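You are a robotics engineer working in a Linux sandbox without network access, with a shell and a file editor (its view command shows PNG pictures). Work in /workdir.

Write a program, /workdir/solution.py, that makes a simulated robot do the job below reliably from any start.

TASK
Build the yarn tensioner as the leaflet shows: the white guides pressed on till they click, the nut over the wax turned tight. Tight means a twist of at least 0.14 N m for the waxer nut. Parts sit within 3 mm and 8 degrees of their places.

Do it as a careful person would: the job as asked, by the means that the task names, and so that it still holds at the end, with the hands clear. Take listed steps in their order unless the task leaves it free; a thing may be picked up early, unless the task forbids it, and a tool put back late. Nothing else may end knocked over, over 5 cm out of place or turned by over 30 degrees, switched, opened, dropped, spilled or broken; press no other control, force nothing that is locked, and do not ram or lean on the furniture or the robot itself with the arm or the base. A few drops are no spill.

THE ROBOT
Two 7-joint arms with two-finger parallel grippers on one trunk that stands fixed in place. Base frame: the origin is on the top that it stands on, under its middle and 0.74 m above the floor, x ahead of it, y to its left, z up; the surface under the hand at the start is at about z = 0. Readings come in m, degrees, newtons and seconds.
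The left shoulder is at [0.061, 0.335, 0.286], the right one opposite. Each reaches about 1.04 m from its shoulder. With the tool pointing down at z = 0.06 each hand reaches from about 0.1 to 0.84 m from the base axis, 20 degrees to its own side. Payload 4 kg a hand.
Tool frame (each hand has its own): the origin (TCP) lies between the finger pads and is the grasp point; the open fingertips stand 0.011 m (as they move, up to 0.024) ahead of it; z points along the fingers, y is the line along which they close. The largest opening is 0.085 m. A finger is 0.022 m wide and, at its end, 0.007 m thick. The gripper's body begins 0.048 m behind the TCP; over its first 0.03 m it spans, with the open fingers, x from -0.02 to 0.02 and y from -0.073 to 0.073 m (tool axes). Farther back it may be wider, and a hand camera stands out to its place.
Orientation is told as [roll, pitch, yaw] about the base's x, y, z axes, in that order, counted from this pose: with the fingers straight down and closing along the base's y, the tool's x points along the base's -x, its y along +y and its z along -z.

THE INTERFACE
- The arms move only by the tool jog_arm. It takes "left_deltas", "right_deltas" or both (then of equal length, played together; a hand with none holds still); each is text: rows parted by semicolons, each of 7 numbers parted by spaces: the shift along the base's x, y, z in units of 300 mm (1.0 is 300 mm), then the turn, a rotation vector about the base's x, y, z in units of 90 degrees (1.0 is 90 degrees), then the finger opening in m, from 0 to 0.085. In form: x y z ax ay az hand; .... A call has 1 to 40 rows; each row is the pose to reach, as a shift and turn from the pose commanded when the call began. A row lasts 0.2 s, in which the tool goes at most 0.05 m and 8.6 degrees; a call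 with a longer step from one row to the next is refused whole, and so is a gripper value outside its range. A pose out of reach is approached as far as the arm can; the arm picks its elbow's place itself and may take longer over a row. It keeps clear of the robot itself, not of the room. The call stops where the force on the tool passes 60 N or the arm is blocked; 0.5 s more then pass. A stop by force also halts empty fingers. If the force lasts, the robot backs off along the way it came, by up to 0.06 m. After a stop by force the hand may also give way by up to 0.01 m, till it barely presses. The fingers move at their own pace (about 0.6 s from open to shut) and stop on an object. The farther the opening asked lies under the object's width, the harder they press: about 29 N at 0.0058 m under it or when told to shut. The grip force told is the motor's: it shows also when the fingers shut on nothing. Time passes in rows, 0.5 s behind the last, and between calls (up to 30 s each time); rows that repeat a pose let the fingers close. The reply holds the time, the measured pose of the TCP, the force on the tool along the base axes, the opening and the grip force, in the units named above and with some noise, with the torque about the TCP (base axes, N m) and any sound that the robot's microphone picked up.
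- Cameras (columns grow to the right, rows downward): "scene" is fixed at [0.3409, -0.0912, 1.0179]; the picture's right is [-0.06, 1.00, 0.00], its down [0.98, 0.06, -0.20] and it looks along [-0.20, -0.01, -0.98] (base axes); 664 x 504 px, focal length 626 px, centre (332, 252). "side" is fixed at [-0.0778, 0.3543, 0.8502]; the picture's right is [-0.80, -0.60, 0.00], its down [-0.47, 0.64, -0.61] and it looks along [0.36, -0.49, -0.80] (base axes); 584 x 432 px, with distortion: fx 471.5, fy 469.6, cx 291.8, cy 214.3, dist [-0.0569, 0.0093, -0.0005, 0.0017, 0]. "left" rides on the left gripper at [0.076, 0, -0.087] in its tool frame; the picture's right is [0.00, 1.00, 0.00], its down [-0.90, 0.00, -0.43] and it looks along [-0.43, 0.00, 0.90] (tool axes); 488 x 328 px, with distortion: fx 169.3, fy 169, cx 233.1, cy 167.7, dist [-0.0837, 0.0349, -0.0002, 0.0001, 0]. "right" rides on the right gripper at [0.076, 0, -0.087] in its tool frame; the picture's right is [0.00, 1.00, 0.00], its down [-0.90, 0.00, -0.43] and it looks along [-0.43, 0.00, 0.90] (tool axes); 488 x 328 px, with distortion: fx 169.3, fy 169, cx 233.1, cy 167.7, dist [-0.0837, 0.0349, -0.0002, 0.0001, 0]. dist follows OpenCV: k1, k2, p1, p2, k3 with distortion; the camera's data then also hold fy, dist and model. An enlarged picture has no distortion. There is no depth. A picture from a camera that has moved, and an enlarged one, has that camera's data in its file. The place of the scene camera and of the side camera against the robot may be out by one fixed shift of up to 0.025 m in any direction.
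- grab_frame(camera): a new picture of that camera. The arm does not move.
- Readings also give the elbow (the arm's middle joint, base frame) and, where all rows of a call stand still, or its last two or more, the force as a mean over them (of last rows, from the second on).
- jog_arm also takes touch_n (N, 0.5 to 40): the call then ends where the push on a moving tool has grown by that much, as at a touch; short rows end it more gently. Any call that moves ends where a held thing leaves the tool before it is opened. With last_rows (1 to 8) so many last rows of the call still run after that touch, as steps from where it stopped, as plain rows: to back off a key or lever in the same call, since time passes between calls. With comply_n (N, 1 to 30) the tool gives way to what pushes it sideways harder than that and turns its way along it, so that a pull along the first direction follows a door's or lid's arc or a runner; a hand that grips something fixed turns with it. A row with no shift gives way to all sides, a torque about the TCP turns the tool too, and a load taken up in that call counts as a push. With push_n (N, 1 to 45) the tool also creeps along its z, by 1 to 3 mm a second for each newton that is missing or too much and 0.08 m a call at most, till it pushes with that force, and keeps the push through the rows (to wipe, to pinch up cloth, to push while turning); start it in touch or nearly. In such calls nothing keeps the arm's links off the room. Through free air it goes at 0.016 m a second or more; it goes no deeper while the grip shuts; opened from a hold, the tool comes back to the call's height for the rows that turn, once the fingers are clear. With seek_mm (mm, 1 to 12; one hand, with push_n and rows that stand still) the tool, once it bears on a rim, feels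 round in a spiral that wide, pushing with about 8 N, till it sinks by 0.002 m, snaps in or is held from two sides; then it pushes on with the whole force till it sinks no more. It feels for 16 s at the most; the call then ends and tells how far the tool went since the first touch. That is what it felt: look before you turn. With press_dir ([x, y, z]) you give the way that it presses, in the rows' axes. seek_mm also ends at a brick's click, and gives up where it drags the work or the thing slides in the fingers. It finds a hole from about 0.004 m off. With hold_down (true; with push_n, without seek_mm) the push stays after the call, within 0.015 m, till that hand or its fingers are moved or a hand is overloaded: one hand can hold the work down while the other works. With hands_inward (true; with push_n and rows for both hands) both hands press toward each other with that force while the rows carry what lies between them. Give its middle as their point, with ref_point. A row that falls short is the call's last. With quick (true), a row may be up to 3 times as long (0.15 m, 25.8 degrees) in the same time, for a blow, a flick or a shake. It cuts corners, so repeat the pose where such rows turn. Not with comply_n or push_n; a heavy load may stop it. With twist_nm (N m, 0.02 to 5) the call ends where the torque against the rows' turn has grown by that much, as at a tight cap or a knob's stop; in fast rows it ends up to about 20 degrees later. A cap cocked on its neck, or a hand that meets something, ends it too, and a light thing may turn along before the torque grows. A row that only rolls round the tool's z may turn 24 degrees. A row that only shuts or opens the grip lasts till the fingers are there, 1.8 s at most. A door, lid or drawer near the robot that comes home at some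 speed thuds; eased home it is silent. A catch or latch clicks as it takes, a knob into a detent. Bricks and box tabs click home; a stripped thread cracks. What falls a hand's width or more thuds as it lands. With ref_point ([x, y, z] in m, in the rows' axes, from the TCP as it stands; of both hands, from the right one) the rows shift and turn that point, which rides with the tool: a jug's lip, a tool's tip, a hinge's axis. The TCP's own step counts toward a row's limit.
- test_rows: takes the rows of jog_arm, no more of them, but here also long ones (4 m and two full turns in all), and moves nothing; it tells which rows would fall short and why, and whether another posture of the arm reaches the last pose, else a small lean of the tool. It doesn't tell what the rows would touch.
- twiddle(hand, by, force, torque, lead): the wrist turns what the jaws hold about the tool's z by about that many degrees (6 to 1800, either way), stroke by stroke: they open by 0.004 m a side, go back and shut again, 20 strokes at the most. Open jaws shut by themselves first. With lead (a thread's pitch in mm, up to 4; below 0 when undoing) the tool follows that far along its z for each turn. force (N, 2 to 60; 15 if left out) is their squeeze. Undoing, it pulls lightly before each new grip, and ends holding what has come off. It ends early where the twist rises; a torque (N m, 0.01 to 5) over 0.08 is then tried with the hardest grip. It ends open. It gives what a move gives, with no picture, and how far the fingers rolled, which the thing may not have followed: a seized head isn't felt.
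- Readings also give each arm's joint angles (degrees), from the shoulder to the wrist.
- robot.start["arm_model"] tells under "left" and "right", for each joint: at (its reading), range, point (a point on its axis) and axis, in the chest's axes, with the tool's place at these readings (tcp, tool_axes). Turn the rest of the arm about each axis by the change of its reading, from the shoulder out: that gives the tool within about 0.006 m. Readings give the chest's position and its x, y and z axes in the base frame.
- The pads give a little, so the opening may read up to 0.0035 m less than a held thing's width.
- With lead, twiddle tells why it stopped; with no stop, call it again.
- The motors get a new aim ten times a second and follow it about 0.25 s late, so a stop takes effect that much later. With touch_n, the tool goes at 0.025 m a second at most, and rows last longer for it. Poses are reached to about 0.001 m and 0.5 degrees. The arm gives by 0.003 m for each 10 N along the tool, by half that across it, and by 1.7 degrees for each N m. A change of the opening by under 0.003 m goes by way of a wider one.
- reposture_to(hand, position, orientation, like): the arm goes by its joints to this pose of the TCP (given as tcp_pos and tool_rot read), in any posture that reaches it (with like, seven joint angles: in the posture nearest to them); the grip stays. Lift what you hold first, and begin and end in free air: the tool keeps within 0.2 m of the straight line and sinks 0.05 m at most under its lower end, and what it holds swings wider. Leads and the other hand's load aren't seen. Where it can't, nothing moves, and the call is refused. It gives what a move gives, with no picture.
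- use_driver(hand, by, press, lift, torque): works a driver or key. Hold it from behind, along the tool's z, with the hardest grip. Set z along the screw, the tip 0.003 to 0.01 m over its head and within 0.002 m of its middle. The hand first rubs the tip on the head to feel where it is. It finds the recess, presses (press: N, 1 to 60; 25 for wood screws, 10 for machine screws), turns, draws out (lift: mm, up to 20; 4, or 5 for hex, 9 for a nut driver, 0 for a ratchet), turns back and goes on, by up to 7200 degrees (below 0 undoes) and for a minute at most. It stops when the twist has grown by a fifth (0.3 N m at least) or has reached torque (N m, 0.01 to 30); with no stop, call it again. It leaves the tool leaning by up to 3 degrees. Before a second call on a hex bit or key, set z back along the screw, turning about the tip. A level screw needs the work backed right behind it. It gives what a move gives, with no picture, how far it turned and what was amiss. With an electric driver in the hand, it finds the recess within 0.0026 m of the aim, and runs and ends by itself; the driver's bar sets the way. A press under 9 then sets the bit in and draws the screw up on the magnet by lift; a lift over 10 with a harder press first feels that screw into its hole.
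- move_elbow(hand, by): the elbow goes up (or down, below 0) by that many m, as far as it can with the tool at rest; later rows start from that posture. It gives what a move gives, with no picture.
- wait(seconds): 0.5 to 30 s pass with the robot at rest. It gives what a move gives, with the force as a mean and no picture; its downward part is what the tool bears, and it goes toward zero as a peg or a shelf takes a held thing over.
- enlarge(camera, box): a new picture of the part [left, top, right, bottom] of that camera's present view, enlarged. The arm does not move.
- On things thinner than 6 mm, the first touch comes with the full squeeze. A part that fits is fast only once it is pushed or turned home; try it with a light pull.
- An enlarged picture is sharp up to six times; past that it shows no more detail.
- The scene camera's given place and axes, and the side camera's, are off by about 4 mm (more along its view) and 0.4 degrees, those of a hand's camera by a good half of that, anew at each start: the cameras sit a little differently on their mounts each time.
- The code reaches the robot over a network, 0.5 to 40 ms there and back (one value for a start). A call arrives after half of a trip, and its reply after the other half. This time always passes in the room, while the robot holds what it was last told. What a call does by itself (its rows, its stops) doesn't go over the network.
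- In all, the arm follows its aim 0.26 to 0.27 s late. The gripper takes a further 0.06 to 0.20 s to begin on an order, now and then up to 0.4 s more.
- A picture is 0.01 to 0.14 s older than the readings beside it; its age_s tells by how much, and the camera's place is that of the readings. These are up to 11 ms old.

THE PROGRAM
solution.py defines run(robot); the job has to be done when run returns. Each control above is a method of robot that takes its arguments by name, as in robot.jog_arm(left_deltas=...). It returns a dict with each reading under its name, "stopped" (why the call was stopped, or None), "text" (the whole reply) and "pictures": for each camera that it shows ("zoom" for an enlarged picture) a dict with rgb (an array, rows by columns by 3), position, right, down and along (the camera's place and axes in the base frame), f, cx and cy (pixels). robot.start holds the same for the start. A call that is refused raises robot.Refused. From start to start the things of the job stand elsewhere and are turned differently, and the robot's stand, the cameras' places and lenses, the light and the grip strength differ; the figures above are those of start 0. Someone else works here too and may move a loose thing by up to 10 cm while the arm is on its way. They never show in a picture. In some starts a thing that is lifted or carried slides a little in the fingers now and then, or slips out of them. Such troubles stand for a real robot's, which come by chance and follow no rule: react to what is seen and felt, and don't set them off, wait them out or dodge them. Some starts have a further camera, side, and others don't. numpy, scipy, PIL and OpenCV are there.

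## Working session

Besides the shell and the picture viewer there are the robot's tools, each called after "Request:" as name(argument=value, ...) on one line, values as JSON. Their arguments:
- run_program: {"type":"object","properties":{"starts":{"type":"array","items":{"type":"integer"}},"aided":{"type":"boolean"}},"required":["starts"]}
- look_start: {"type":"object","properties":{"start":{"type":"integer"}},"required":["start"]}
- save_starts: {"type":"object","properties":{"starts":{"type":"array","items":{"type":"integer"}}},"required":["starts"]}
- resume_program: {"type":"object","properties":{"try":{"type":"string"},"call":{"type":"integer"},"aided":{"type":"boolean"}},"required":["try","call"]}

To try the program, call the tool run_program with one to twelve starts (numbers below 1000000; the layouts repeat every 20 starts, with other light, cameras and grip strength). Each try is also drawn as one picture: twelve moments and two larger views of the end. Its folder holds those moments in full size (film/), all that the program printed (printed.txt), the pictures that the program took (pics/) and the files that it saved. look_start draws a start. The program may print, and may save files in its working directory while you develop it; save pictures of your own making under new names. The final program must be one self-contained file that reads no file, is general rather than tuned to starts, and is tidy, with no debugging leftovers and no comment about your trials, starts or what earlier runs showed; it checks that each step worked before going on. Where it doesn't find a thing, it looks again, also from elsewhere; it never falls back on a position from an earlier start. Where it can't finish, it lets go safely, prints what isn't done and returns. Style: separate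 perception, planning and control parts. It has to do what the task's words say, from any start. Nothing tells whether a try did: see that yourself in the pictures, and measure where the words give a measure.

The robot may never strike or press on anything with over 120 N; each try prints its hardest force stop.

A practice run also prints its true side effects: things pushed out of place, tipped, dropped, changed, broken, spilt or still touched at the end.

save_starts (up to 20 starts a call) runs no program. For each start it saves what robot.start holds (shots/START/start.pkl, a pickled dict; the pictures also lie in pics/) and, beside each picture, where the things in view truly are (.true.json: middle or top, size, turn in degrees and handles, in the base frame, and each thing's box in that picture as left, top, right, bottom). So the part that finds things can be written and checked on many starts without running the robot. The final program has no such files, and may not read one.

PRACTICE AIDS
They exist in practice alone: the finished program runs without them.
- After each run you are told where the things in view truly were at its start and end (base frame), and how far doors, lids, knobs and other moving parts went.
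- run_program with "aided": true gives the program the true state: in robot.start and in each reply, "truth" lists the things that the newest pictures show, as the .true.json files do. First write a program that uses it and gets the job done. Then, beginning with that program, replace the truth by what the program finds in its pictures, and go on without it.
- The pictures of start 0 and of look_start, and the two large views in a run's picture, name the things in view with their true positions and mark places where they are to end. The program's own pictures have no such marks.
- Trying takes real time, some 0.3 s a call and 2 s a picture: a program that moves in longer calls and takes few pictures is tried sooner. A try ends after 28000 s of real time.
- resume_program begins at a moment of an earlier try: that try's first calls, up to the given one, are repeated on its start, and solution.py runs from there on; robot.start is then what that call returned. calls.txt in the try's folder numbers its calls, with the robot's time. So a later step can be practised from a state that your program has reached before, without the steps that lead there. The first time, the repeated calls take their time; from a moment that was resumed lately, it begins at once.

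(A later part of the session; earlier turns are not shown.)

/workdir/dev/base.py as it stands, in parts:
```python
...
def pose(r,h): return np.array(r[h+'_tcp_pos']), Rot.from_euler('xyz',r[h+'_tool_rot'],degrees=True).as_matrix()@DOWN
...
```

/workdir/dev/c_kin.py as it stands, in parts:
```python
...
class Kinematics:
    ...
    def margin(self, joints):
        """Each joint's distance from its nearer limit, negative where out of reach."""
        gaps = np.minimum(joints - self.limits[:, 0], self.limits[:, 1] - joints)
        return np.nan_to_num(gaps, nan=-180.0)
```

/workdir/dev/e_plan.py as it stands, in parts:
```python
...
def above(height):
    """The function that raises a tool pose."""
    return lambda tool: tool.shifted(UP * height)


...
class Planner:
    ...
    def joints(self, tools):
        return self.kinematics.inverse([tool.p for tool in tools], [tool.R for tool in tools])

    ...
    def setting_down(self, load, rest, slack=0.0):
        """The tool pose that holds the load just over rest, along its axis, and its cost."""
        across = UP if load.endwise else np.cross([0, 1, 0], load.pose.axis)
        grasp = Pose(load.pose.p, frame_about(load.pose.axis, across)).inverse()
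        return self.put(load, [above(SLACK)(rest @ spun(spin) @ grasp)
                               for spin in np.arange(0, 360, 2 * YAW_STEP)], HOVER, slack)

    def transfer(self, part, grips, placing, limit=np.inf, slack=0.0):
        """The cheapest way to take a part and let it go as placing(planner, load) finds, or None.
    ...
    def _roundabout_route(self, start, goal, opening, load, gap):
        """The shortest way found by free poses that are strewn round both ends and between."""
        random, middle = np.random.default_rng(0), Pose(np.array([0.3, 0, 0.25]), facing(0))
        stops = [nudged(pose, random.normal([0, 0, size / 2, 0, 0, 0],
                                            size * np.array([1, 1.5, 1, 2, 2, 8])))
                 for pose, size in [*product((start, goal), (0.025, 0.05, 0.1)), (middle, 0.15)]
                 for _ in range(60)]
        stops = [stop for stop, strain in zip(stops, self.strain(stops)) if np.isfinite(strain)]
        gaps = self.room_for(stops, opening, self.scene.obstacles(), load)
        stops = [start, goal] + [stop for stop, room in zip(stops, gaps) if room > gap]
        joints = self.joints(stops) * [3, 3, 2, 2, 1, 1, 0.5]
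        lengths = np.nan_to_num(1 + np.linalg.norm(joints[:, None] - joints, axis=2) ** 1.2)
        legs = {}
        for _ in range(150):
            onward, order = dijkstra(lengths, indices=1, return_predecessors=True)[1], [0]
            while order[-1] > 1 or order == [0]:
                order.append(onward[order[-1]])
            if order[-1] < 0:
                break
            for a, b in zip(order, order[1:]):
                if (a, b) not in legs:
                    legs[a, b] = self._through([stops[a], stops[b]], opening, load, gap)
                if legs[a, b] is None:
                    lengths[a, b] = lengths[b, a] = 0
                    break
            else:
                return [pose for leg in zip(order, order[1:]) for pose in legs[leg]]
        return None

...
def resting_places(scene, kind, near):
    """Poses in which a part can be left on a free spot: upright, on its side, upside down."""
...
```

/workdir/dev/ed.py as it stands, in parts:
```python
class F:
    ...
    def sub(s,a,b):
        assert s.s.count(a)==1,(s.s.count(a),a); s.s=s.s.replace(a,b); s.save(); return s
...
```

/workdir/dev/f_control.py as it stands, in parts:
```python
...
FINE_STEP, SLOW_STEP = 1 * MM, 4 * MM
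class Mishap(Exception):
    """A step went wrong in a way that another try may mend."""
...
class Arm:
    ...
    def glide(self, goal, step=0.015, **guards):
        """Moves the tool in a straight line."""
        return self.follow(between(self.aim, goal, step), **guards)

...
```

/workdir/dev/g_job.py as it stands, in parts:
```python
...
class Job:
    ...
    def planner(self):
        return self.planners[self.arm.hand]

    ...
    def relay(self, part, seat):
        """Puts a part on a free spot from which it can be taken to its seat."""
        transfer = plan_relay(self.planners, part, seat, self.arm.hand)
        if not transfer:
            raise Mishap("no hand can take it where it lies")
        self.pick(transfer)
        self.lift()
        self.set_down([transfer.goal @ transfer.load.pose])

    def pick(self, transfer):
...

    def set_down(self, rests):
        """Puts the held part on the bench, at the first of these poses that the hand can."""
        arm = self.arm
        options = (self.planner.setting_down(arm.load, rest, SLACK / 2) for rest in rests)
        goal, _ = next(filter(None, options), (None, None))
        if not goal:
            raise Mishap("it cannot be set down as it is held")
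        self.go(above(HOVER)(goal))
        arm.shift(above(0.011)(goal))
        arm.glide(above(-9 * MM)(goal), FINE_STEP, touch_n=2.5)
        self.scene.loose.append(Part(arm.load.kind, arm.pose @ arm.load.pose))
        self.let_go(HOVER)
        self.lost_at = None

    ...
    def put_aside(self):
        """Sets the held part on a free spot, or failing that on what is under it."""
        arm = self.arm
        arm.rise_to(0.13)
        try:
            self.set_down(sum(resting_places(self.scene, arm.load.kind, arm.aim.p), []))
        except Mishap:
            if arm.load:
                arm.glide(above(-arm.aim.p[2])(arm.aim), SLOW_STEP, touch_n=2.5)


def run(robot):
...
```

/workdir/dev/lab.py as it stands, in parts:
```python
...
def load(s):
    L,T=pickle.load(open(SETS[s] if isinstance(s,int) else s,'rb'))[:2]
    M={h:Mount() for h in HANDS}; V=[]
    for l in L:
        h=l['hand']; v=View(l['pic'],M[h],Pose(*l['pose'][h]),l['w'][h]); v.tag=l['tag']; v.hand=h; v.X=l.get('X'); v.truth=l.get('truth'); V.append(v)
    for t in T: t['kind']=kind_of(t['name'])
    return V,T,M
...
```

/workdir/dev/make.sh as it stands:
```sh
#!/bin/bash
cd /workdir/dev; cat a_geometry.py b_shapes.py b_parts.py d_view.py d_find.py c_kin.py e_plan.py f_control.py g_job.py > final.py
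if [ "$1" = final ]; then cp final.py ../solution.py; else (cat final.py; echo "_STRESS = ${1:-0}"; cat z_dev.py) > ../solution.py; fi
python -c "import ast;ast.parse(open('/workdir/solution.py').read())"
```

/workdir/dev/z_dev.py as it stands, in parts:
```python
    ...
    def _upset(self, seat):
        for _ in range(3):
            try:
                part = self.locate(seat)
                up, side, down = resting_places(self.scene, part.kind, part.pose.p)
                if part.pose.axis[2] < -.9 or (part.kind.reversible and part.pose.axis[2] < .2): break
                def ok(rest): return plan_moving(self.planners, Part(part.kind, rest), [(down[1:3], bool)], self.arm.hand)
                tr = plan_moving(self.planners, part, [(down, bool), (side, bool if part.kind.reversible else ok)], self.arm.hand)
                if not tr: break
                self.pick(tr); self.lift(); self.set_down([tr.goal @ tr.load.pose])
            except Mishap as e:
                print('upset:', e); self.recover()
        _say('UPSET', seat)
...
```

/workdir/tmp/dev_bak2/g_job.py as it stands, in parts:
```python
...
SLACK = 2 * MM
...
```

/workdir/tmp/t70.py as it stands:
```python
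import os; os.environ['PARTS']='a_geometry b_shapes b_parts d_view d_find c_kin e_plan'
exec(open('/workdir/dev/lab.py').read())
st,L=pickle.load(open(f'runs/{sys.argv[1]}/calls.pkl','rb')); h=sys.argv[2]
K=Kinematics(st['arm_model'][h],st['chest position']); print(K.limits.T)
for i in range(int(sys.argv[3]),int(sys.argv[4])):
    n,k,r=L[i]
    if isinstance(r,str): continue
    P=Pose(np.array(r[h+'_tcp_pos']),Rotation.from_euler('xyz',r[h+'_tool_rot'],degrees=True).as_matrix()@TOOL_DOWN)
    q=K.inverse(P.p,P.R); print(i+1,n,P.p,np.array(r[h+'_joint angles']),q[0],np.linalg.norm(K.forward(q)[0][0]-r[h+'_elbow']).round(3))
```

```bash
cd /workdir; sed -i "s/    if isinstance(r,str): continue/    if isinstance(r,str) or h+'_tcp_pos' not in r: continue/" tmp/t70.py; python tmp/t70.py 015_start123 left 103 121; sed -n 28,45p runs/015_start138/log.txt | cut -c1-220
```

```text
[[-175. -126. -175.    2.  -90. -117. -175.]
 [ 175.  126.  175.  145.   90.  117.  175.]]
105 jog_arm [0.39 0.07 0.07] [-20.5  50.7 -43.3 137.1  30.6 -19.   39.3] [ 10.49  40.23   0.   138.27  65.99 -44.27  -1.94] 0.178
106 move_elbow [0.39 0.07 0.07] [ -2.1  41.9 -16.6 137.6  60.6 -34.3   5.5] [ 10.58  40.22   0.   138.13  66.05 -44.2   -2.15] 0.068
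108 jog_arm [0.39 0.07 0.07] [ -2.1  41.9 -16.7 137.6  60.5 -34.3   5.6] [ 10.59  40.22   0.   138.14  66.03 -44.21  -2.13] 0.068
109 jog_arm [0.4  0.06 0.05] [  1.6  46.2 -14.5 136.6  55.2 -36.9  10.7] [ 12.59  44.82  -0.   137.1   60.93 -45.81   2.38] 0.063
110 jog_arm [0.4  0.04 0.02] [  5.1  51.4 -12.6 135.1  50.4 -39.9  15.2] [ 14.78  50.21   0.   135.45  55.84 -47.89   6.63] 0.062
111 jog_arm [0.4  0.04 0.02] [  5.   51.3 -12.6 135.1  50.5 -39.8  15. ] [ 14.76  50.11   0.   135.45  55.94 -47.83   6.52] 0.062
112 jog_arm [0.4  0.05 0.04] [  4.8  49.  -12.8 135.4  52.2 -38.8  12.5] [ 14.66  47.83  -0.   135.77  57.43 -46.66   4.3 ] 0.06
113 jog_arm [0.4  0.05 0.07] [  1.5  42.3 -17.3 135.6  57.2 -33.2   4.8] [ 14.57  40.45   0.   136.13  63.6  -43.3   -4.24] 0.071
115 jog_arm [0.48 0.01 0.26] [ 61.5  60.9  43.   34.2  -2.8 117.4  64.3] [ 51.    58.56  -0.    33.13  26.99 119.93  50.04] 0.066
116 jog_arm [0.48 0.01 0.27] [ 61.6  60.6  44.   33.6  -3.3 117.8  64.6] [ 51.06  58.2    0.    32.53  27.28 120.37  50.15] 0.063
117 jog_arm [0.48 0.01 0.27] [ 61.6  60.6  44.   33.6  -3.3 117.8  64.6] [ 51.06  58.2    0.    32.51  27.29 120.39  50.16] 0.067
118 jog_arm [0.48 0.01 0.11] [64.6 68.3 41.2 48.6 -7.1 98.4 57.9] [ 51.11  64.77   0.    47.65  23.71 100.77  40.19] 0.087
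119 jog_arm [0.48 0.01 0.03] [64.4 75.1 40.  49.4 -9.8 91.8 55.1] [51.07 71.61  0.   48.19 23.28 93.9  37.24] 0.092
120 jog_arm [0.48 0.01 0.03] [64.4 75.  40.  49.3 -9.8 91.8 55.1] [51.08 71.61  0.   48.17 23.28 93.93 37.25] 0.092
121 jog_arm [0.48 0.01 0.13] [ 64.1  66.6  40.2  47.7  -5.5 100.2  58. ] [ 51.05  63.37   0.    46.7   23.87 102.82  41.2 ] 0.085
 137.5 #70   > pick  T(right p45 g<[11.8  3.1 16.2] z[-0.68 -0.18 -0.71] x15.0> o54 goal<[300.   58.8  32.8] z[-0.    0.71 -0.71] x90.0> c4.8)
 180.1 #74    = fit_again <[133.4  13.8   8.9] z[-0. -0.  1.] x19.5> 
 182.4 #77       . jog_arm {'touch_n': 4} [143.6  21.   24.9] F [0.1, -0.2, -0.5] M [0.03, 0.02, 0.02] R [0.1, -45.0, -145.8]  w 0.0542 0.2   
 186.1 #78   > lift 
 186.1 #79       . jog_arm {'touch_n': 8} [142.6  21.2  36.6] F [0.0, 0.4, 0.4] M [-0.04, 0.03, -0.02] R [-0.4, -44.6, -145.4]  w 0.0375 28.3   
 188.7 #81    = fit_held wax roll<[ 2.4  0.2 20.2] z[-0.7  -0.   -0.71] x16.9>c0.72 
 188.7 #81   > set_down  [<[300.   75.   20.6] z[ 0. -1. -0.] x-0.0>]
 188.7 #81    ! set_down it cannot be set down as it is held
 188.7 #81   > recover 
 188.7 #82       . jog_arm {'touch_n': 1.8} [142.5  21.   79.8] F [-0.4, -0.1, 0.2] M [-0.01, -0.02, 0.03] R [-0.4, -44.6, -145.4]  w 0.0375 28.8   
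 191.7 #82    = is_held_down False 
 191.7 #82    > put_aside 
 193.4 #83     > set_down  [<[200.    0.    8.8] z[0. 0. 1.] x0.0> <[275.   50.    8.8] z[0. 0. 1.] x0.0>]
 196.8 #86         . jog_arm {'touch_n': 2.5} [210.    6.7  25. ] F [-0.5, -0.3, -0.1] M [0.02, -0.02, 0.02] R [-0.2, -44.8, -149.9]  w 0.0375 28.2 stopped in row 16 (right hand): the force on the tool changed by as much
 206.6 #90   > look_closely  [199.3   0.3   9. ] 0.4200
 215.7 #96   = look_closely wax roll<[199.1   0.5   9.4] z[ 0. -0.  1.] x15.8>c0.78 (6s)
 215.7 #96   > pick  T(right p32 g<[-1.7  6.4 17.5] z[ 0.14 -0.51 -0.85] x105.0> o54 goal<[325.   82.5  27.2] z[-0.    0.85 -0.53] x90.0> c3.8)
 215.7 #96   Traceback (most recent call last):
```

```bash
cd /workdir; cp -r dev tmp/dev_bak6; python - <<'E'
import sys; sys.path.insert(0,'dev'); from ed import F
f=F('e_plan.py')
f.sub('''        joints = self.joints(stops)
        if np.isnan(joints).any():
            return None
''','''        joints = self.joints(stops)
        margins = self.kinematics.margin(joints)
        if np.isnan(joints).any() or np.any(margins < margins[[0, -1]].min(axis=0, initial=1)):
            return None
''')
f=F('g_job.py')
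f.sub('''        self.set_down([transfer.goal @ transfer.load.pose])
''','''        self.set_down(self.way_to_rest([transfer.goal @ transfer.load.pose]) or transfer.goal)
''')
f.sub('''    def set_down(self, rests):
        """Puts the held part on the bench, at the first of these poses that the hand can."""
        arm = self.arm
        options = (self.planner.setting_down(arm.load, rest, SLACK / 2) for rest in rests)
        goal, _ = next(filter(None, options), (None, None))
        if not goal:
            raise Mishap("it cannot be set down as it is held")
''','''    def way_to_rest(self, rests):
        """The tool pose that sets the load down at the first of these poses it can, or None."""
        options = (self.planner.setting_down(self.arm.load, rest, SLACK / 2) for rest in rests)
        return next((goal for goal, _ in filter(None, options)), None)

    def set_down(self, goal):
        """Puts the held part on the bench, which it meets with the tool at about this pose."""
        arm = self.arm
''')
f.sub('''        try:
            self.set_down(sum(resting_places(self.scene, arm.load.kind, arm.aim.p), []))
        except Mishap:
            if arm.load:
                arm.glide(above(-arm.aim.p[2])(arm.aim), SLOW_STEP, touch_n=2.5)
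''','''        if goal := self.way_to_rest(sum(resting_places(self.scene, arm.load.kind, arm.aim.p), [])):
            with suppress(Mishap):
                self.set_down(goal)
        if arm.load:
            arm.glide(above(-arm.aim.p[2])(arm.aim), SLOW_STEP, touch_n=2.5)
''')
f=F('z_dev.py'); f.sub("self.set_down([tr.goal @ tr.load.pose])","self.set_down(self.way_to_rest([tr.goal @ tr.load.pose]) or tr.goal)")
E
cat dev/ed.py; dev/make.sh; python tmp/lint.py;  (timeout 560 python tmp/t19.py 0 1 2 3 4 5 6 7 8 9 > tmp/o0.txt 2>&1 &) ; timeout 560 python tmp/t19.py 10 11 12 13 14 15 16 17 18 19 > tmp/o1.txt 2>&1; sleep 25; grep -v lying tmp/o0.txt tmp/o1.txt -h
```

```text
class F:
    def __init__(s,f): s.f='/workdir/dev/'+f; s.s=open(s.f).read()
    def sub(s,a,b):
        assert s.s.count(a)==1,(s.s.count(a),a); s.s=s.s.replace(a,b); s.save(); return s
    def between(s,a,b,new):
        assert s.s.count(a)==1,(s.s.count(a),a)
        i=s.s.index(a); j=s.s.index(b,i) if b else len(s.s); s.s=s.s[:i]+new+s.s[j:]; s.save(); return s
    def save(s): open(s.f,'w').write(s.s)
undefined {}
unused []
long []
0 47 RELAYguide:r 4.5 p60 31s | disc:r 4.7 p12 | RELAYcup:r 10.8 p135 12s | nut:r 3.7 p12
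1 5 guide:r 3.0 p32
2 22 RELAYguide:r 4.5 p60 16s | disc:l 4.7 p22 | blue:r 6.0 p120 | cover:r 3.7 p12
3 5 guide:l 3.1 p12 | nut:r 5.2 p22
4 8 red:l 5.2 p12 | nut:r 3.3
5 4 wax:l 3.2 p12
6 18 disc:l 4.5 p12 | red:l 3.2 | wax:r 3.2 p22 7s | cover:r 4.6 p22 | nut:l 4.4
7 10 disc:l 4.8 p12 | red:l 3.1 | blue:r 3.3 p12 | wax:r 3.6 p22 | cover:r 4.8 p22 | nut:r 4.9 p22
8 8 disc:r 4.2 p12 | red:r 4.2 p12 | nut:r 3.7 p12
9 12 RELAYguide:r 4.6 p75 6s | disc:r 3.3 | wax:l 3.4 p12 | nut:r 3.7 p12
10 11 guide:r 3.2 p32 | disc:l 4.4 p12 | cup:r 5.3 p22 | red:r 3.9 p12 | wax:r 4.9 p32
11 5 guide:l 3.6 p22 | disc:l 4.0 p12 | cover:l 6.3 p32 | nut:l 3.3
12 5 disc:r 5.3 p22 | cup:l 4.5 p12
13 10 guide:r 3.0 p22 | disc:l 3.5 | cover:r 4.5 p22 | nut:r 5.2 p22
14 9 cover:r 4.1 p12 | nut:r 5.4 p32
15 6 disc:r 3.3 | disc:l 3.5 | nut:r 3.8
16 32 guide:r 4.1 p45 17s | red:l 4.0 p12 | nut:l 5.4 p22
17 21 RELAYguide:r 7.3 p75 11s | cup:r 3.2 | cup:l 4.8 p32 | nut:l 4.0
18 15 RELAYguide:r 5.7 p75 10s
19 6 disc:l 3.1
```

Request:
run_program(starts=[147,149,157,158,140,142,144,146,151,153,154,156])

```text
start 147: the program ran to its end; ended at 907 s after 485 calls; force stops 0; side effects: none; picture: runs/016_start147/film.png
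truly, at the start (base frame, m): tensioner bed middle [0.234, -0.203, 0.032], turned 173.0 degrees; steel tension disc middle [0.203, 0.176, 0.014], turned -112.0 degrees; brass tension cup middle [0.148, -0.079, 0.005], turned -50.0 degrees; red tension weight middle [0.337, 0.3, 0.008], turned -166.0 degrees; steel tension disc middle [0.338, -0.068, 0.005], turned 49.0 degrees; brass tension cup middle [0.421, -0.169, 0.005], turned 54.0 degrees; blue tension weight middle [0.235, 0.238, 0.012], turned 9.0 degrees; wax roll middle [0.204, -0.38, 0.018], turned -74.0 degrees; wax cover middle [0.157, -0.463, 0.005], turned 91.0 degrees; porcelain yarn guide middle [0.377, -0.289, 0.018], turned 69.0 degrees; porcelain yarn guide middle [0.426, -0.293, 0.018], turned -2.0 degrees; waxer nut middle [0.346, -0.594, 0.008], turned 116.0 degrees; tensioner leaflet middle [0.578, -0.172, 0.133], turned -92.0 degrees; disc board middle [0.324, 0.125, 0.005], turned -86.0 degrees; waxer parts board middle [0.319, -0.445, 0.005], turned -89.0 degrees
truly, at the end (base frame, m): tensioner bed middle [0.234, -0.203, 0.032], turned 173.0 degrees; steel tension disc middle [0.231, -0.202, 0.025], turned -179.0 degrees; brass tension cup middle [0.231, -0.202, 0.035], turned -101.0 degrees; red tension weight middle [0.295, -0.211, 0.04], turned 68.0 degrees; steel tension disc middle [0.296, -0.211, 0.025], turned 103.0 degrees; brass tension cup middle [0.296, -0.21, 0.035], turned 106.0 degrees; blue tension weight middle [0.231, -0.202, 0.044], turned 86.0 degrees; wax roll middle [0.168, -0.194, 0.036], turned -8.0 degrees; wax cover middle [0.168, -0.195, 0.05], turned 159.0 degrees; porcelain yarn guide middle [0.354, -0.218, 0.038], turned 31.0 degrees; porcelain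 yarn guide middle [0.113, -0.187, 0.038], turned -145.0 degrees; waxer nut middle [0.168, -0.194, 0.063], turned 158.0 degrees
built 11 real 864 cpu 66

start 149: the program ran to its end; ended at 974 s after 532 calls; force stops 0; side effects: none; picture: runs/016_start149/film.png
truly, at the start (base frame, m): tensioner bed middle [0.295, -0.01, 0.032], turned -90.0 degrees; steel tension disc middle [0.166, -0.042, 0.005], turned -75.0 degrees; brass tension cup middle [0.264, 0.171, 0.005], turned 109.0 degrees; red tension weight middle [0.42, 0.091, 0.008], turned -73.0 degrees; steel tension disc middle [0.196, 0.322, 0.014], turned -82.0 degrees; brass tension cup middle [0.172, 0.107, 0.005], turned 164.0 degrees; blue tension weight middle [0.485, 0.311, 0.012], turned 75.0 degrees; wax roll middle [0.208, -0.382, 0.018], turned -147.0 degrees; wax cover middle [0.238, -0.197, 0.005], turned -131.0 degrees; porcelain yarn guide middle [0.428, -0.133, 0.018], turned -15.0 degrees; porcelain yarn guide middle [0.466, -0.332, 0.009], turned -75.0 degrees; waxer nut middle [0.296, -0.368, 0.017], turned 3.0 degrees; tensioner leaflet middle [0.575, 0.002, 0.133], turned -87.0 degrees; disc board middle [0.301, 0.309, 0.005], turned -100.0 degrees; waxer parts board middle [0.31, -0.308, 0.005], turned -79.0 degrees
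truly, at the end (base frame, m): tensioner bed middle [0.295, -0.01, 0.032], turned -90.0 degrees; steel tension disc middle [0.295, 0.053, 0.025], turned -90.0 degrees; brass tension cup middle [0.295, 0.052, 0.035], turned 56.0 degrees; red tension weight middle [0.295, 0.052, 0.04], turned 139.0 degrees; steel tension disc middle [0.295, -0.012, 0.025], turned -113.0 degrees; brass tension cup middle [0.295, -0.013, 0.035], turned -16.0 degrees; blue tension weight middle [0.295, -0.013, 0.044], turned 18.0 degrees; wax roll middle [0.295, -0.077, 0.036], turned -180.0 degrees; wax cover middle [0.295, -0.077, 0.05], turned -30.0 degrees; porcelain yarn guide middle [0.295, 0.111, 0.038], turned 48.0 degrees; porcelain yarn guide middle [0.295, -0.132, 0.038], turned -163.0 degrees; waxer nut middle [0.295, -0.077, 0.063], turned 2.0 degrees
Trouble with the red weight on the outer post: the right fingers did not get the red weight.
built 11 real 974 cpu 78

start 157: the program ran to its end; ended at 1093 s after 596 calls; force stops 0; side effects: none; picture: runs/016_start157/film.png
truly, at the start (base frame, m): tensioner bed middle [0.198, -0.053, 0.032], turned -180.0 degrees; steel tension disc middle [0.487, 0.373, 0.01], turned -46.0 degrees; brass tension cup middle [0.146, 0.43, 0.005], turned 138.0 degrees; red tension weight middle [0.353, 0.353, 0.017], turned 148.0 degrees; steel tension disc middle [0.274, 0.5, 0.005], turned -66.0 degrees; brass tension cup middle [0.235, 0.345, 0.014], turned 5.0 degrees; blue tension weight middle [0.315, 0.148, 0.012], turned 103.0 degrees; wax roll middle [0.191, 0.048, 0.009], turned -14.0 degrees; wax cover middle [0.378, -0.306, 0.014], turned 1.0 degrees; porcelain yarn guide middle [0.383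, -0.123, 0.009], turned -6.0 degrees; porcelain yarn guide middle [0.44, -0.069, 0.018], turned 77.0 degrees; waxer nut middle [0.13, -0.162, 0.008], turned -160.0 degrees; tensioner leaflet middle [0.584, 0.056, 0.133], turned -90.0 degrees; waxer parts board middle [0.34, -0.229, 0.005], turned -94.0 degrees; disc board middle [0.336, 0.307, 0.005], turned -96.0 degrees
truly, at the end (base frame, m): tensioner bed middle [0.198, -0.053, 0.032], turned 180.0 degrees; steel tension disc middle [0.26, -0.053, 0.025], turned -39.0 degrees; brass tension cup middle [0.195, -0.052, 0.035], turned 24.0 degrees; red tension weight middle [0.26, -0.053, 0.04], turned 116.0 degrees; steel tension disc middle [0.195, -0.053, 0.025], turned -170.0 degrees; brass tension cup middle [0.26, -0.053, 0.035], turned -12.0 degrees; blue tension weight middle [0.194, -0.053, 0.044], turned 27.0 degrees; wax roll middle [0.131, -0.052, 0.036], turned 0.0 degrees; wax cover middle [0.131, -0.052, 0.05], turned 17.0 degrees; porcelain yarn guide middle [0.076, -0.053, 0.038], turned 56.0 degrees; porcelain yarn guide middle [0.319, -0.053, 0.038], turned 17.0 degrees; waxer nut middle [0.131, -0.053, 0.063], turned 158.0 degrees
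Trouble with the porcelain guide on the pin by the outer post: it cannot go to its seat as it is held.
Trouble with the brass cup on the middle post: the brass cup has left the left fingers.
Trouble with the brass cup on the middle post: the right fingers did not get the brass cup.
Trouble with the wax cover on the square post: the wax cover has left the right fingers.
built 11 real 982 cpu 76

start 158: the program ran to its end; ended at 1291 s after 667 calls; force stops 0; side effects: none; picture: runs/016_start158/film.png
truly, at the start (base frame, m): tensioner bed middle [0.379, -0.03, 0.032], turned 32.0 degrees; steel tension disc middle [0.171, 0.204, 0.005], turned -71.0 degrees; brass tension cup middle [0.541, 0.365, 0.005], turned 95.0 degrees; red tension weight middle [0.435, 0.16, 0.008], turned -93.0 degrees; steel tension disc middle [0.211, 0.137, 0.005], turned -110.0 degrees; brass tension cup middle [0.301, 0.297, 0.014], turned 36.0 degrees; blue tension weight middle [0.348, 0.188, 0.012], turned 11.0 degrees; wax roll middle [0.133, 0.014, 0.009], turned 110.0 degrees; wax cover middle [0.149, -0.115, 0.005], turned 58.0 degrees; porcelain yarn guide middle [0.294, -0.368, 0.009], turned 2.0 degrees; porcelain yarn guide middle [0.542, -0.241, 0.018], turned -64.0 degrees; waxer nut middle [0.589, -0.253, 0.008], turned -31.0 degrees; tensioner leaflet middle [0.635, 0.04, 0.133], turned -90.0 degrees; disc board middle [0.339, 0.356, 0.005], turned -82.0 degrees; waxer parts board middle [0.365, -0.25, 0.005], turned -90.0 degrees
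truly, at the end (base frame, m): tensioner bed middle [0.379, -0.03, 0.032], turned 32.0 degrees; steel tension disc middle [0.381, -0.028, 0.025], turned -103.0 degrees; brass tension cup middle [0.382, -0.028, 0.035], turned -74.0 degrees; red tension weight middle [0.326, -0.062, 0.04], turned -49.0 degrees; steel tension disc middle [0.326, -0.063, 0.025], turned 147.0 degrees; brass tension cup middle [0.326, -0.062, 0.035], turned -21.0 degrees; blue tension weight middle [0.382, -0.028, 0.044], turned 117.0 degrees; wax roll middle [0.436, 0.006, 0.036], turned 122.0 degrees; wax cover middle [0.436, 0.005, 0.05], turned 180.0 degrees; porcelain yarn guide middle [0.276, -0.093, 0.038], turned -1.0 degrees; porcelain yarn guide middle [0.483, 0.034, 0.038], turned -32.0 degrees; waxer nut middle [0.436, 0.005, 0.063], turned -14.0 degrees
Trouble with the steel disc on the middle post: the steel disc has left the right fingers.
Trouble with the brass cup on the middle post: the brass cup has left the left fingers.
Trouble with the brass cup on the middle post: the right arm did not get where it was sent.
Trouble with the brass cup on the middle post: the brass cup has left the left fingers.
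Trouble with the red weight on the outer post: the left fingers did not get the red weight.
built 11 real 1108 cpu 115

start 140: the program ran to its end; ended at 925 s after 491 calls; force stops 0; side effects: none; picture: runs/016_start140/film.png
truly, at the start (base frame, m): tensioner bed middle [0.181, -0.085, 0.032], turned -58.0 degrees; steel tension disc middle [0.154, 0.264, 0.014], turned -67.0 degrees; brass tension cup middle [0.236, 0.215, 0.014], turned -90.0 degrees; red tension weight middle [0.361, 0.022, 0.008], turned 3.0 degrees; steel tension disc middle [0.356, -0.035, 0.005], turned -17.0 degrees; brass tension cup middle [0.312, 0.137, 0.013], turned 154.0 degrees; blue tension weight middle [0.323, 0.074, 0.012], turned 22.0 degrees; wax roll middle [0.216, -0.454, 0.016], turned -65.0 degrees; wax cover middle [0.373, -0.332, 0.014], turned 30.0 degrees; porcelain yarn guide middle [0.262, -0.242, 0.009], turned -179.0 degrees; porcelain yarn guide middle [0.325, -0.139, 0.018], turned 103.0 degrees; waxer nut middle [0.292, -0.332, 0.017], turned 41.0 degrees; tensioner leaflet middle [0.531, -0.051, 0.133], turned -88.0 degrees; disc board middle [0.26, 0.237, 0.005], turned -96.0 degrees; waxer parts board middle [0.261, -0.36, 0.005], turned -94.0 degrees
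truly, at the end (base frame, m): tensioner bed middle [0.181, -0.085, 0.032], turned -58.0 degrees; steel tension disc middle [0.183, -0.088, 0.025], turned -81.0 degrees; brass tension cup middle [0.183, -0.087, 0.035], turned 92.0 degrees; red tension weight middle [0.149, -0.032, 0.04], turned -72.0 degrees; steel tension disc middle [0.148, -0.032, 0.025], turned -44.0 degrees; brass tension cup middle [0.148, -0.033, 0.035], turned -166.0 degrees; blue tension weight middle [0.183, -0.088, 0.044], turned 28.0 degrees; wax roll middle [0.216, -0.143, 0.036], turned 121.0 degrees; wax cover middle [0.216, -0.142, 0.05], turned 106.0 degrees; porcelain yarn guide middle [0.245, -0.189, 0.038], turned -102.0 degrees; porcelain yarn guide middle [0.118, 0.018, 0.038], turned 120.0 degrees; waxer nut middle [0.216, -0.142, 0.063], turned -72.0 degrees
built 11 real 902 cpu 66

start 142: the program ran to its end; ended at 978 s after 548 calls; force stops 0; side effects: none; picture: runs/016_start142/film.png
truly, at the start (base frame, m): tensioner bed middle [0.231, -0.098, 0.032], turned 127.0 degrees; steel tension disc middle [0.252, 0.371, 0.005], turned 112.0 degrees; brass tension cup middle [0.304, 0.191, 0.014], turned -149.0 degrees; red tension weight middle [0.43, 0.052, 0.008], turned 18.0 degrees; steel tension disc middle [0.396, -0.028, 0.005], turned 50.0 degrees; brass tension cup middle [0.378, 0.191, 0.014], turned -12.0 degrees; blue tension weight middle [0.444, 0.219, 0.01], turned -112.0 degrees; wax roll middle [0.235, -0.306, 0.018], turned 166.0 degrees; wax cover middle [0.231, -0.493, 0.005], turned 136.0 degrees; porcelain yarn guide middle [0.411, -0.195, 0.018], turned -130.0 degrees; porcelain yarn guide middle [0.264, -0.451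, 0.009], turned 7.0 degrees; waxer nut middle [0.384, -0.346, 0.017], turned 98.0 degrees; disc board middle [0.292, 0.238, 0.005], turned -104.0 degrees; tensioner leaflet middle [0.596, -0.067, 0.133], turned -90.0 degrees; waxer parts board middle [0.334, -0.343, 0.005], turned -91.0 degrees
truly, at the end (base frame, m): tensioner bed middle [0.231, -0.098, 0.032], turned 127.0 degrees; steel tension disc middle [0.228, -0.096, 0.025], turned -151.0 degrees; brass tension cup middle [0.268, -0.147, 0.035], turned -38.0 degrees; red tension weight middle [0.269, -0.147, 0.04], turned 104.0 degrees; steel tension disc middle [0.268, -0.147, 0.025], turned -121.0 degrees; brass tension cup middle [0.228, -0.096, 0.035], turned -4.0 degrees; blue tension weight middle [0.228, -0.096, 0.044], turned -157.0 degrees; wax roll middle [0.189, -0.045, 0.036], turned -53.0 degrees; wax cover middle [0.189, -0.045, 0.05], turned -38.0 degrees; porcelain yarn guide middle [0.304, -0.194, 0.038], turned 117.0 degrees; porcelain yarn guide middle [0.156, -0.001, 0.038], turned -110.0 degrees; waxer nut middle [0.19, -0.045, 0.063], turned -13.0 degrees
built 11 real 1038 cpu 75

start 144: the program ran to its end; ended at 844 s after 473 calls; force stops 0; side effects: none; picture: runs/016_start144/film.png
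truly, at the start (base frame, m): tensioner bed middle [0.315, -0.082, 0.032], turned -90.0 degrees; steel tension disc middle [0.587, 0.275, 0.005], turned -114.0 degrees; brass tension cup middle [0.47, 0.37, 0.005], turned 146.0 degrees; red tension weight middle [0.253, 0.31, 0.012], turned 89.0 degrees; steel tension disc middle [0.46, 0.001, 0.005], turned 98.0 degrees; brass tension cup middle [0.214, 0.025, 0.005], turned 140.0 degrees; blue tension weight middle [0.397, -0.04, 0.012], turned 118.0 degrees; wax roll middle [0.222, -0.124, 0.009], turned 155.0 degrees; wax cover middle [0.425, -0.219, 0.005], turned 147.0 degrees; porcelain yarn guide middle [0.243, -0.37, 0.027], turned 110.0 degrees; porcelain yarn guide middle [0.426, -0.093, 0.018], turned -31.0 degrees; waxer nut middle [0.315, -0.292, 0.017], turned -154.0 degrees; disc board middle [0.343, 0.223, 0.005], turned -80.0 degrees; tensioner leaflet middle [0.643, -0.057, 0.133], turned -91.0 degrees; waxer parts board middle [0.362, -0.363, 0.005], turned -93.0 degrees
truly, at the end (base frame, m): tensioner bed middle [0.315, -0.083, 0.032], turned -90.0 degrees; steel tension disc middle [0.315, -0.085, 0.025], turned 139.0 degrees; brass tension cup middle [0.315, -0.085, 0.035], turned -4.0 degrees; red tension weight middle [0.315, -0.02, 0.04], turned -162.0 degrees; steel tension disc middle [0.315, -0.021, 0.025], turned -23.0 degrees; brass tension cup middle [0.315, -0.02, 0.035], turned -160.0 degrees; blue tension weight middle [0.315, -0.086, 0.044], turned -140.0 degrees; wax roll middle [0.315, -0.15, 0.036], turned 90.0 degrees; wax cover middle [0.316, -0.15, 0.05], turned 42.0 degrees; porcelain yarn guide middle [0.315, -0.205, 0.038], turned 64.0 degrees; porcelain yarn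 guide middle [0.315, 0.038, 0.038], turned 28.0 degrees; waxer nut middle [0.315, -0.15, 0.063], turned 72.0 degrees
built 11 real 864 cpu 69

start 146: the program ran to its end; ended at 904 s after 495 calls; force stops 0; side effects: none; picture: runs/016_start146/film.png
truly, at the start (base frame, m): tensioner bed middle [0.176, -0.188, 0.032], turned 165.0 degrees; steel tension disc middle [0.251, -0.016, 0.005], turned 144.0 degrees; brass tension cup middle [0.468, 0.027, 0.005], turned 45.0 degrees; red tension weight middle [0.478, -0.133, 0.008], turned 2.0 degrees; steel tension disc middle [0.269, 0.254, 0.014], turned -153.0 degrees; brass tension cup middle [0.47, 0.268, 0.014], turned -25.0 degrees; blue tension weight middle [0.38, 0.314, 0.012], turned -85.0 degrees; wax roll middle [0.335, -0.373, 0.018], turned -130.0 degrees; wax cover middle [0.357, -0.467, 0.014], turned -90.0 degrees; porcelain yarn guide middle [0.317, -0.524, 0.018], turned -164.0 degrees; porcelain yarn guide middle [0.358, -0.567, 0.018], turned 89.0 degrees; waxer nut middle [0.429, -0.091, 0.008], turned -37.0 degrees; tensioner leaflet middle [0.634, -0.093, 0.133], turned -94.0 degrees; waxer parts board middle [0.368, -0.394, 0.005], turned -93.0 degrees; disc board middle [0.365, 0.18, 0.005], turned -90.0 degrees
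truly, at the end (base frame, m): tensioner bed middle [0.176, -0.187, 0.032], turned 165.0 degrees; steel tension disc middle [0.236, -0.203, 0.025], turned -141.0 degrees; brass tension cup middle [0.235, -0.203, 0.035], turned 45.0 degrees; red tension weight middle [0.235, -0.203, 0.04], turned 175.0 degrees; steel tension disc middle [0.173, -0.186, 0.025], turned 165.0 degrees; brass tension cup middle [0.173, -0.186, 0.035], turned -70.0 degrees; blue tension weight middle [0.173, -0.186, 0.044], turned -58.0 degrees; wax roll middle [0.111, -0.17, 0.036], turned -15.0 degrees; wax cover middle [0.111, -0.17, 0.05], turned -60.0 degrees; porcelain yarn guide middle [0.292, -0.218, 0.038], turned -104.0 degrees; porcelain yarn guide middle [0.058, -0.156, 0.038], turned 75.0 degrees; waxer nut middle [0.111, -0.17, 0.063], turned -164.0 degrees
built 11 real 927 cpu 74

start 151: the program ran to its end; ended at 959 s after 516 calls; force stops 0; side effects: none; picture: runs/016_start151/film.png
truly, at the start (base frame, m): tensioner bed middle [0.327, -0.027, 0.032], turned 89.0 degrees; steel tension disc middle [0.107, -0.024, 0.005], turned 58.0 degrees; brass tension cup middle [0.37, 0.185, 0.014], turned -48.0 degrees; red tension weight middle [0.494, 0.193, 0.008], turned 131.0 degrees; steel tension disc middle [0.36, 0.418, 0.005], turned 143.0 degrees; brass tension cup middle [0.417, 0.092, 0.005], turned -162.0 degrees; blue tension weight middle [0.45, -0.027, 0.012], turned -159.0 degrees; wax roll middle [0.217, -0.017, 0.009], turned 51.0 degrees; wax cover middle [0.19, -0.371, 0.012], turned 171.0 degrees; porcelain yarn guide middle [0.31, -0.232, 0.018], turned 66.0 degrees; porcelain yarn guide middle [0.143, -0.338, 0.018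], turned 39.0 degrees; waxer nut middle [0.153, -0.19, 0.008], turned 111.0 degrees; disc board middle [0.308, 0.228, 0.005], turned -91.0 degrees; tensioner leaflet middle [0.596, -0.063, 0.133], turned -89.0 degrees; waxer parts board middle [0.32, -0.377, 0.005], turned -97.0 degrees
truly, at the end (base frame, m): tensioner bed middle [0.327, -0.026, 0.032], turned 89.0 degrees; steel tension disc middle [0.326, -0.088, 0.025], turned 162.0 degrees; brass tension cup middle [0.327, -0.023, 0.035], turned -61.0 degrees; red tension weight middle [0.326, -0.089, 0.04], turned -155.0 degrees; steel tension disc middle [0.327, -0.023, 0.025], turned 54.0 degrees; brass tension cup middle [0.326, -0.088, 0.035], turned -45.0 degrees; blue tension weight middle [0.328, -0.024, 0.044], turned -100.0 degrees; wax roll middle [0.327, 0.041, 0.036], turned 179.0 degrees; wax cover middle [0.328, 0.04, 0.05], turned 119.0 degrees; porcelain yarn guide middle [0.326, -0.147, 0.038], turned 67.0 degrees; porcelain yarn guide middle [0.328, 0.096, 0.038], turned -7.0 degrees; waxer nut middle [0.328, 0.041, 0.063], turned -28.0 degrees
Trouble with the red weight on the outer post: the red weight has left the left fingers.
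Trouble with the waxer nut on the waxer's stud: the waxer nut has left the left fingers.
built 11 real 963 cpu 70

start 153: the program ran to its end; ended at 883 s after 473 calls; force stops 0; side effects: none; picture: runs/016_start153/film.png
truly, at the start (base frame, m): tensioner bed middle [0.314, -0.266, 0.032], turned -175.0 degrees; steel tension disc middle [0.336, -0.02, 0.011], turned 13.0 degrees; brass tension cup middle [0.47, -0.055, 0.005], turned 171.0 degrees; red tension weight middle [0.492, 0.235, 0.008], turned 79.0 degrees; steel tension disc middle [0.196, -0.148, 0.005], turned 63.0 degrees; brass tension cup middle [0.122, 0.061, 0.005], turned 35.0 degrees; blue tension weight middle [0.338, -0.171, 0.012], turned -143.0 degrees; wax roll middle [0.432, -0.378, 0.009], turned 35.0 degrees; wax cover middle [0.256, -0.391, 0.005], turned 70.0 degrees; porcelain yarn guide middle [0.409, -0.176, 0.018], turned 98.0 degrees; porcelain yarn guide middle [0.5, -0.362, 0.018], turned -80.0 degrees; waxer nut middle [0.491, -0.44, 0.011], turned 24.0 degrees; tensioner leaflet middle [0.64, -0.197, 0.133], turned -91.0 degrees; disc board middle [0.365, 0.08, 0.005], turned -90.0 degrees; waxer parts board middle [0.355, -0.525, 0.005], turned -95.0 degrees
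truly, at the end (base frame, m): tensioner bed middle [0.313, -0.265, 0.032], turned -175.0 degrees; steel tension disc middle [0.31, -0.265, 0.025], turned 20.0 degrees; brass tension cup middle [0.375, -0.26, 0.035], turned -34.0 degrees; red tension weight middle [0.375, -0.26, 0.04], turned -64.0 degrees; steel tension disc middle [0.376, -0.259, 0.025], turned 23.0 degrees; brass tension cup middle [0.31, -0.266, 0.035], turned 85.0 degrees; blue tension weight middle [0.311, -0.265, 0.044], turned 112.0 degrees; wax roll middle [0.247, -0.27, 0.036], turned -84.0 degrees; wax cover middle [0.247, -0.27, 0.05], turned 120.0 degrees; porcelain yarn guide middle [0.434, -0.255, 0.038], turned 44.0 degrees; porcelain yarn guide middle [0.192, -0.276, 0.038], turned 45.0 degrees; waxer nut middle [0.247, -0.271, 0.063], turned 30.0 degrees
built 11 real 879 cpu 73

start 154: the program ran to its end; ended at 839 s after 482 calls; force stops 0; side effects: none; picture: runs/016_start154/film.png
truly, at the start (base frame, m): tensioner bed middle [0.298, -0.17, 0.032], turned -91.0 degrees; steel tension disc middle [0.17, -0.062, 0.005], turned -178.0 degrees; brass tension cup middle [0.386, -0.116, 0.005], turned 64.0 degrees; red tension weight middle [0.422, 0.028, 0.017], turned 38.0 degrees; steel tension disc middle [0.39, -0.029, 0.005], turned -168.0 degrees; brass tension cup middle [0.42, -0.203, 0.005], turned 122.0 degrees; blue tension weight middle [0.443, -0.052, 0.012], turned 20.0 degrees; wax roll middle [0.539, -0.448, 0.009], turned -69.0 degrees; wax cover middle [0.184, -0.498, 0.014], turned 13.0 degrees; porcelain yarn guide middle [0.22, -0.232, 0.018], turned 96.0 degrees; porcelain yarn guide middle [0.488, -0.546, 0.018], turned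 155.0 degrees; waxer nut middle [0.18, -0.285, 0.008], turned -103.0 degrees; tensioner leaflet middle [0.585, -0.16, 0.133], turned -90.0 degrees; waxer parts board middle [0.298, -0.446, 0.005], turned -98.0 degrees; disc board middle [0.316, 0.118, 0.005], turned -90.0 degrees
truly, at the end (base frame, m): tensioner bed middle [0.299, -0.17, 0.032], turned -91.0 degrees; steel tension disc middle [0.299, -0.173, 0.025], turned -90.0 degrees; brass tension cup middle [0.299, -0.108, 0.035], turned 3.0 degrees; red tension weight middle [0.299, -0.108, 0.04], turned -75.0 degrees; steel tension disc middle [0.3, -0.108, 0.025], turned -151.0 degrees; brass tension cup middle [0.298, -0.173, 0.035], turned 120.0 degrees; blue tension weight middle [0.298, -0.173, 0.044], turned 26.0 degrees; wax roll middle [0.298, -0.237, 0.036], turned 0.0 degrees; wax cover middle [0.298, -0.237, 0.05], turned 89.0 degrees; porcelain yarn guide middle [0.3, -0.049, 0.038], turned -13.0 degrees; porcelain yarn guide middle [0.297, -0.292, 0.038], turned -40.0 degrees; waxer nut middle [0.298, -0.237, 0.063], turned 38.0 degrees
Trouble with the steel disc on the outer post: the right fingers did not get the steel disc.
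built 11 real 887 cpu 72

start 156: the program ran to its end; ended at 989 s after 503 calls; force stops 0; side effects: none; picture: runs/016_start156/film.png
truly, at the start (base frame, m): tensioner bed middle [0.306, -0.005, 0.032], turned -86.0 degrees; steel tension disc middle [0.4, 0.342, 0.011], turned 82.0 degrees; brass tension cup middle [0.453, 0.256, 0.005], turned 44.0 degrees; red tension weight middle [0.104, 0.053, 0.008], turned -76.0 degrees; steel tension disc middle [0.205, 0.081, 0.005], turned -148.0 degrees; brass tension cup middle [0.223, 0.188, 0.013], turned -48.0 degrees; blue tension weight middle [0.032, 0.192, 0.012], turned -110.0 degrees; wax roll middle [0.203, -0.089, 0.009], turned 16.0 degrees; wax cover middle [0.175, -0.231, 0.014], turned -22.0 degrees; porcelain yarn guide middle [0.009, -0.216, 0.018], turned -101.0 degrees; porcelain yarn guide middle [0.288, -0.304, 0.027], turned 98.0 degrees; waxer nut middle [0.077, -0.246, 0.008], turned -46.0 degrees; tensioner leaflet middle [0.535, -0.01, 0.133], turned -90.0 degrees; disc board middle [0.265, 0.28, 0.005], turned -90.0 degrees; waxer parts board middle [0.273, -0.29, 0.005], turned -95.0 degrees
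truly, at the end (base frame, m): tensioner bed middle [0.306, -0.005, 0.032], turned -86.0 degrees; steel tension disc middle [0.306, -0.008, 0.025], turned -5.0 degrees; brass tension cup middle [0.307, -0.009, 0.035], turned -131.0 degrees; red tension weight middle [0.302, 0.056, 0.04], turned -178.0 degrees; steel tension disc middle [0.301, 0.057, 0.025], turned -100.0 degrees; brass tension cup middle [0.302, 0.056, 0.035], turned -45.0 degrees; blue tension weight middle [0.307, -0.008, 0.044], turned 44.0 degrees; wax roll middle [0.311, -0.072, 0.036], turned -86.0 degrees; wax cover middle [0.311, -0.072, 0.05], turned 70.0 degrees; porcelain yarn guide middle [0.314, -0.127, 0.038], turned -66.0 degrees; porcelain yarn guide middle [0.298, 0.115, 0.038], turned 73.0 degrees; waxer nut middle [0.311, -0.072, 0.063], turned 125.0 degrees
Trouble with the blue weight on the middle post: it is no longer where it was seen.
built 11 real 982 cpu 128
```

```bash
cd /workdir; cat tmp/t50.py; for d in runs/016_*; do echo -n "$d snaps: $(grep -c -i 'snap\|click' $d/log.txt) twist: "; grep "= twist" $d/log.txt | tail -8 | awk '{printf "%s ", $NF}'; echo; done; ls runs/016_start158
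```

```text
import sys,pickle,glob,re,numpy as np
for d in sorted(glob.glob(sys.argv[1])):
    st,L=pickle.load(open(d+'/calls.pkl','rb')); print(d); seq=[]
    for line in open(d+'/log.txt'):
        m=re.search(r'#(\d+)\s+= twist (\S+)',line)
        if m:
            i=int(m[1])-1; n,k,r=L[i]; h=[h for h in('left','right') if h+'_deltas' in k][0] if n=='jog_arm' else None
            if h: seq.append((i,float(m[2]),r[h+'_gripper_width'],r[h+'_grip_force'],r[h+'_tool_rot']))
    groups=[]
    for s in seq:
        if groups and groups[-1][-1][0]==s[0]-1: groups[-1].append(s)
        else: groups.append([s])
    for g in groups:
        print('  #',g[0][0],'F',round(np.mean([s[3] for s in g])),'pitch',g[0][4][1],'tw',' '.join(f'{s[1]*100:.0f}' for s in g),'| w',' '.join(f'{s[2]*1e4-200:.0f}' for s in g))
runs/016_start140 snaps: 2 twist: 0.1955 0.1656 0.1637 0.1714 0.2272 0.2290 0.2155 0.1992 
runs/016_start142 snaps: 2 twist: 0.1908 0.1998 0.1898 0.1206 0.2305 0.2202 0.2607 0.2402 
runs/016_start144 snaps: 2 twist: 0.2100 0.1899 0.1600 0.2001 0.2099 0.2100 0.1700 0.1800 
runs/016_start146 snaps: 2 twist: 0.1350 0.1781 0.1795 0.1878 0.2364 0.2175 0.1676 0.1807 
runs/016_start147 snaps: 2 twist: 0.2362 0.1895 0.1587 0.1707 0.2415 0.2245 0.2348 0.2328 
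runs/016_start149 snaps: 2 twist: 0.1288 0.2132 0.1811 0.1706 0.2410 0.1752 0.1715 0.2346 
runs/016_start151 snaps: 2 twist: 0.1689 0.1686 0.2182 0.1885 0.1784 0.1784 0.1986 0.1886 
runs/016_start153 snaps: 2 twist: 0.1533 0.1667 0.1935 0.1270 0.2158 0.2109 0.2045 0.2218 
runs/016_start154 snaps: 2 twist: 0.2072 0.1877 0.1863 0.1551 0.2243 0.1749 0.2009 0.2033 
runs/016_start156 snaps: 2 twist: 0.1977 0.1502 0.2240 0.1953 0.1635 0.1773 0.1979 0.2007 
runs/016_start157 snaps: 2 twist: 0.1830 0.1737 0.2328 0.1728 0.2025 0.1528 0.2031 0.1828 
runs/016_start158 snaps: 2 twist: 0.1613 0.1712 0.1010 0.1716 0.2312 0.2110 0.2010 0.2011 
calls.pkl
calls.txt
film
film.png
log.txt
pics
printed.txt
solution.py
```

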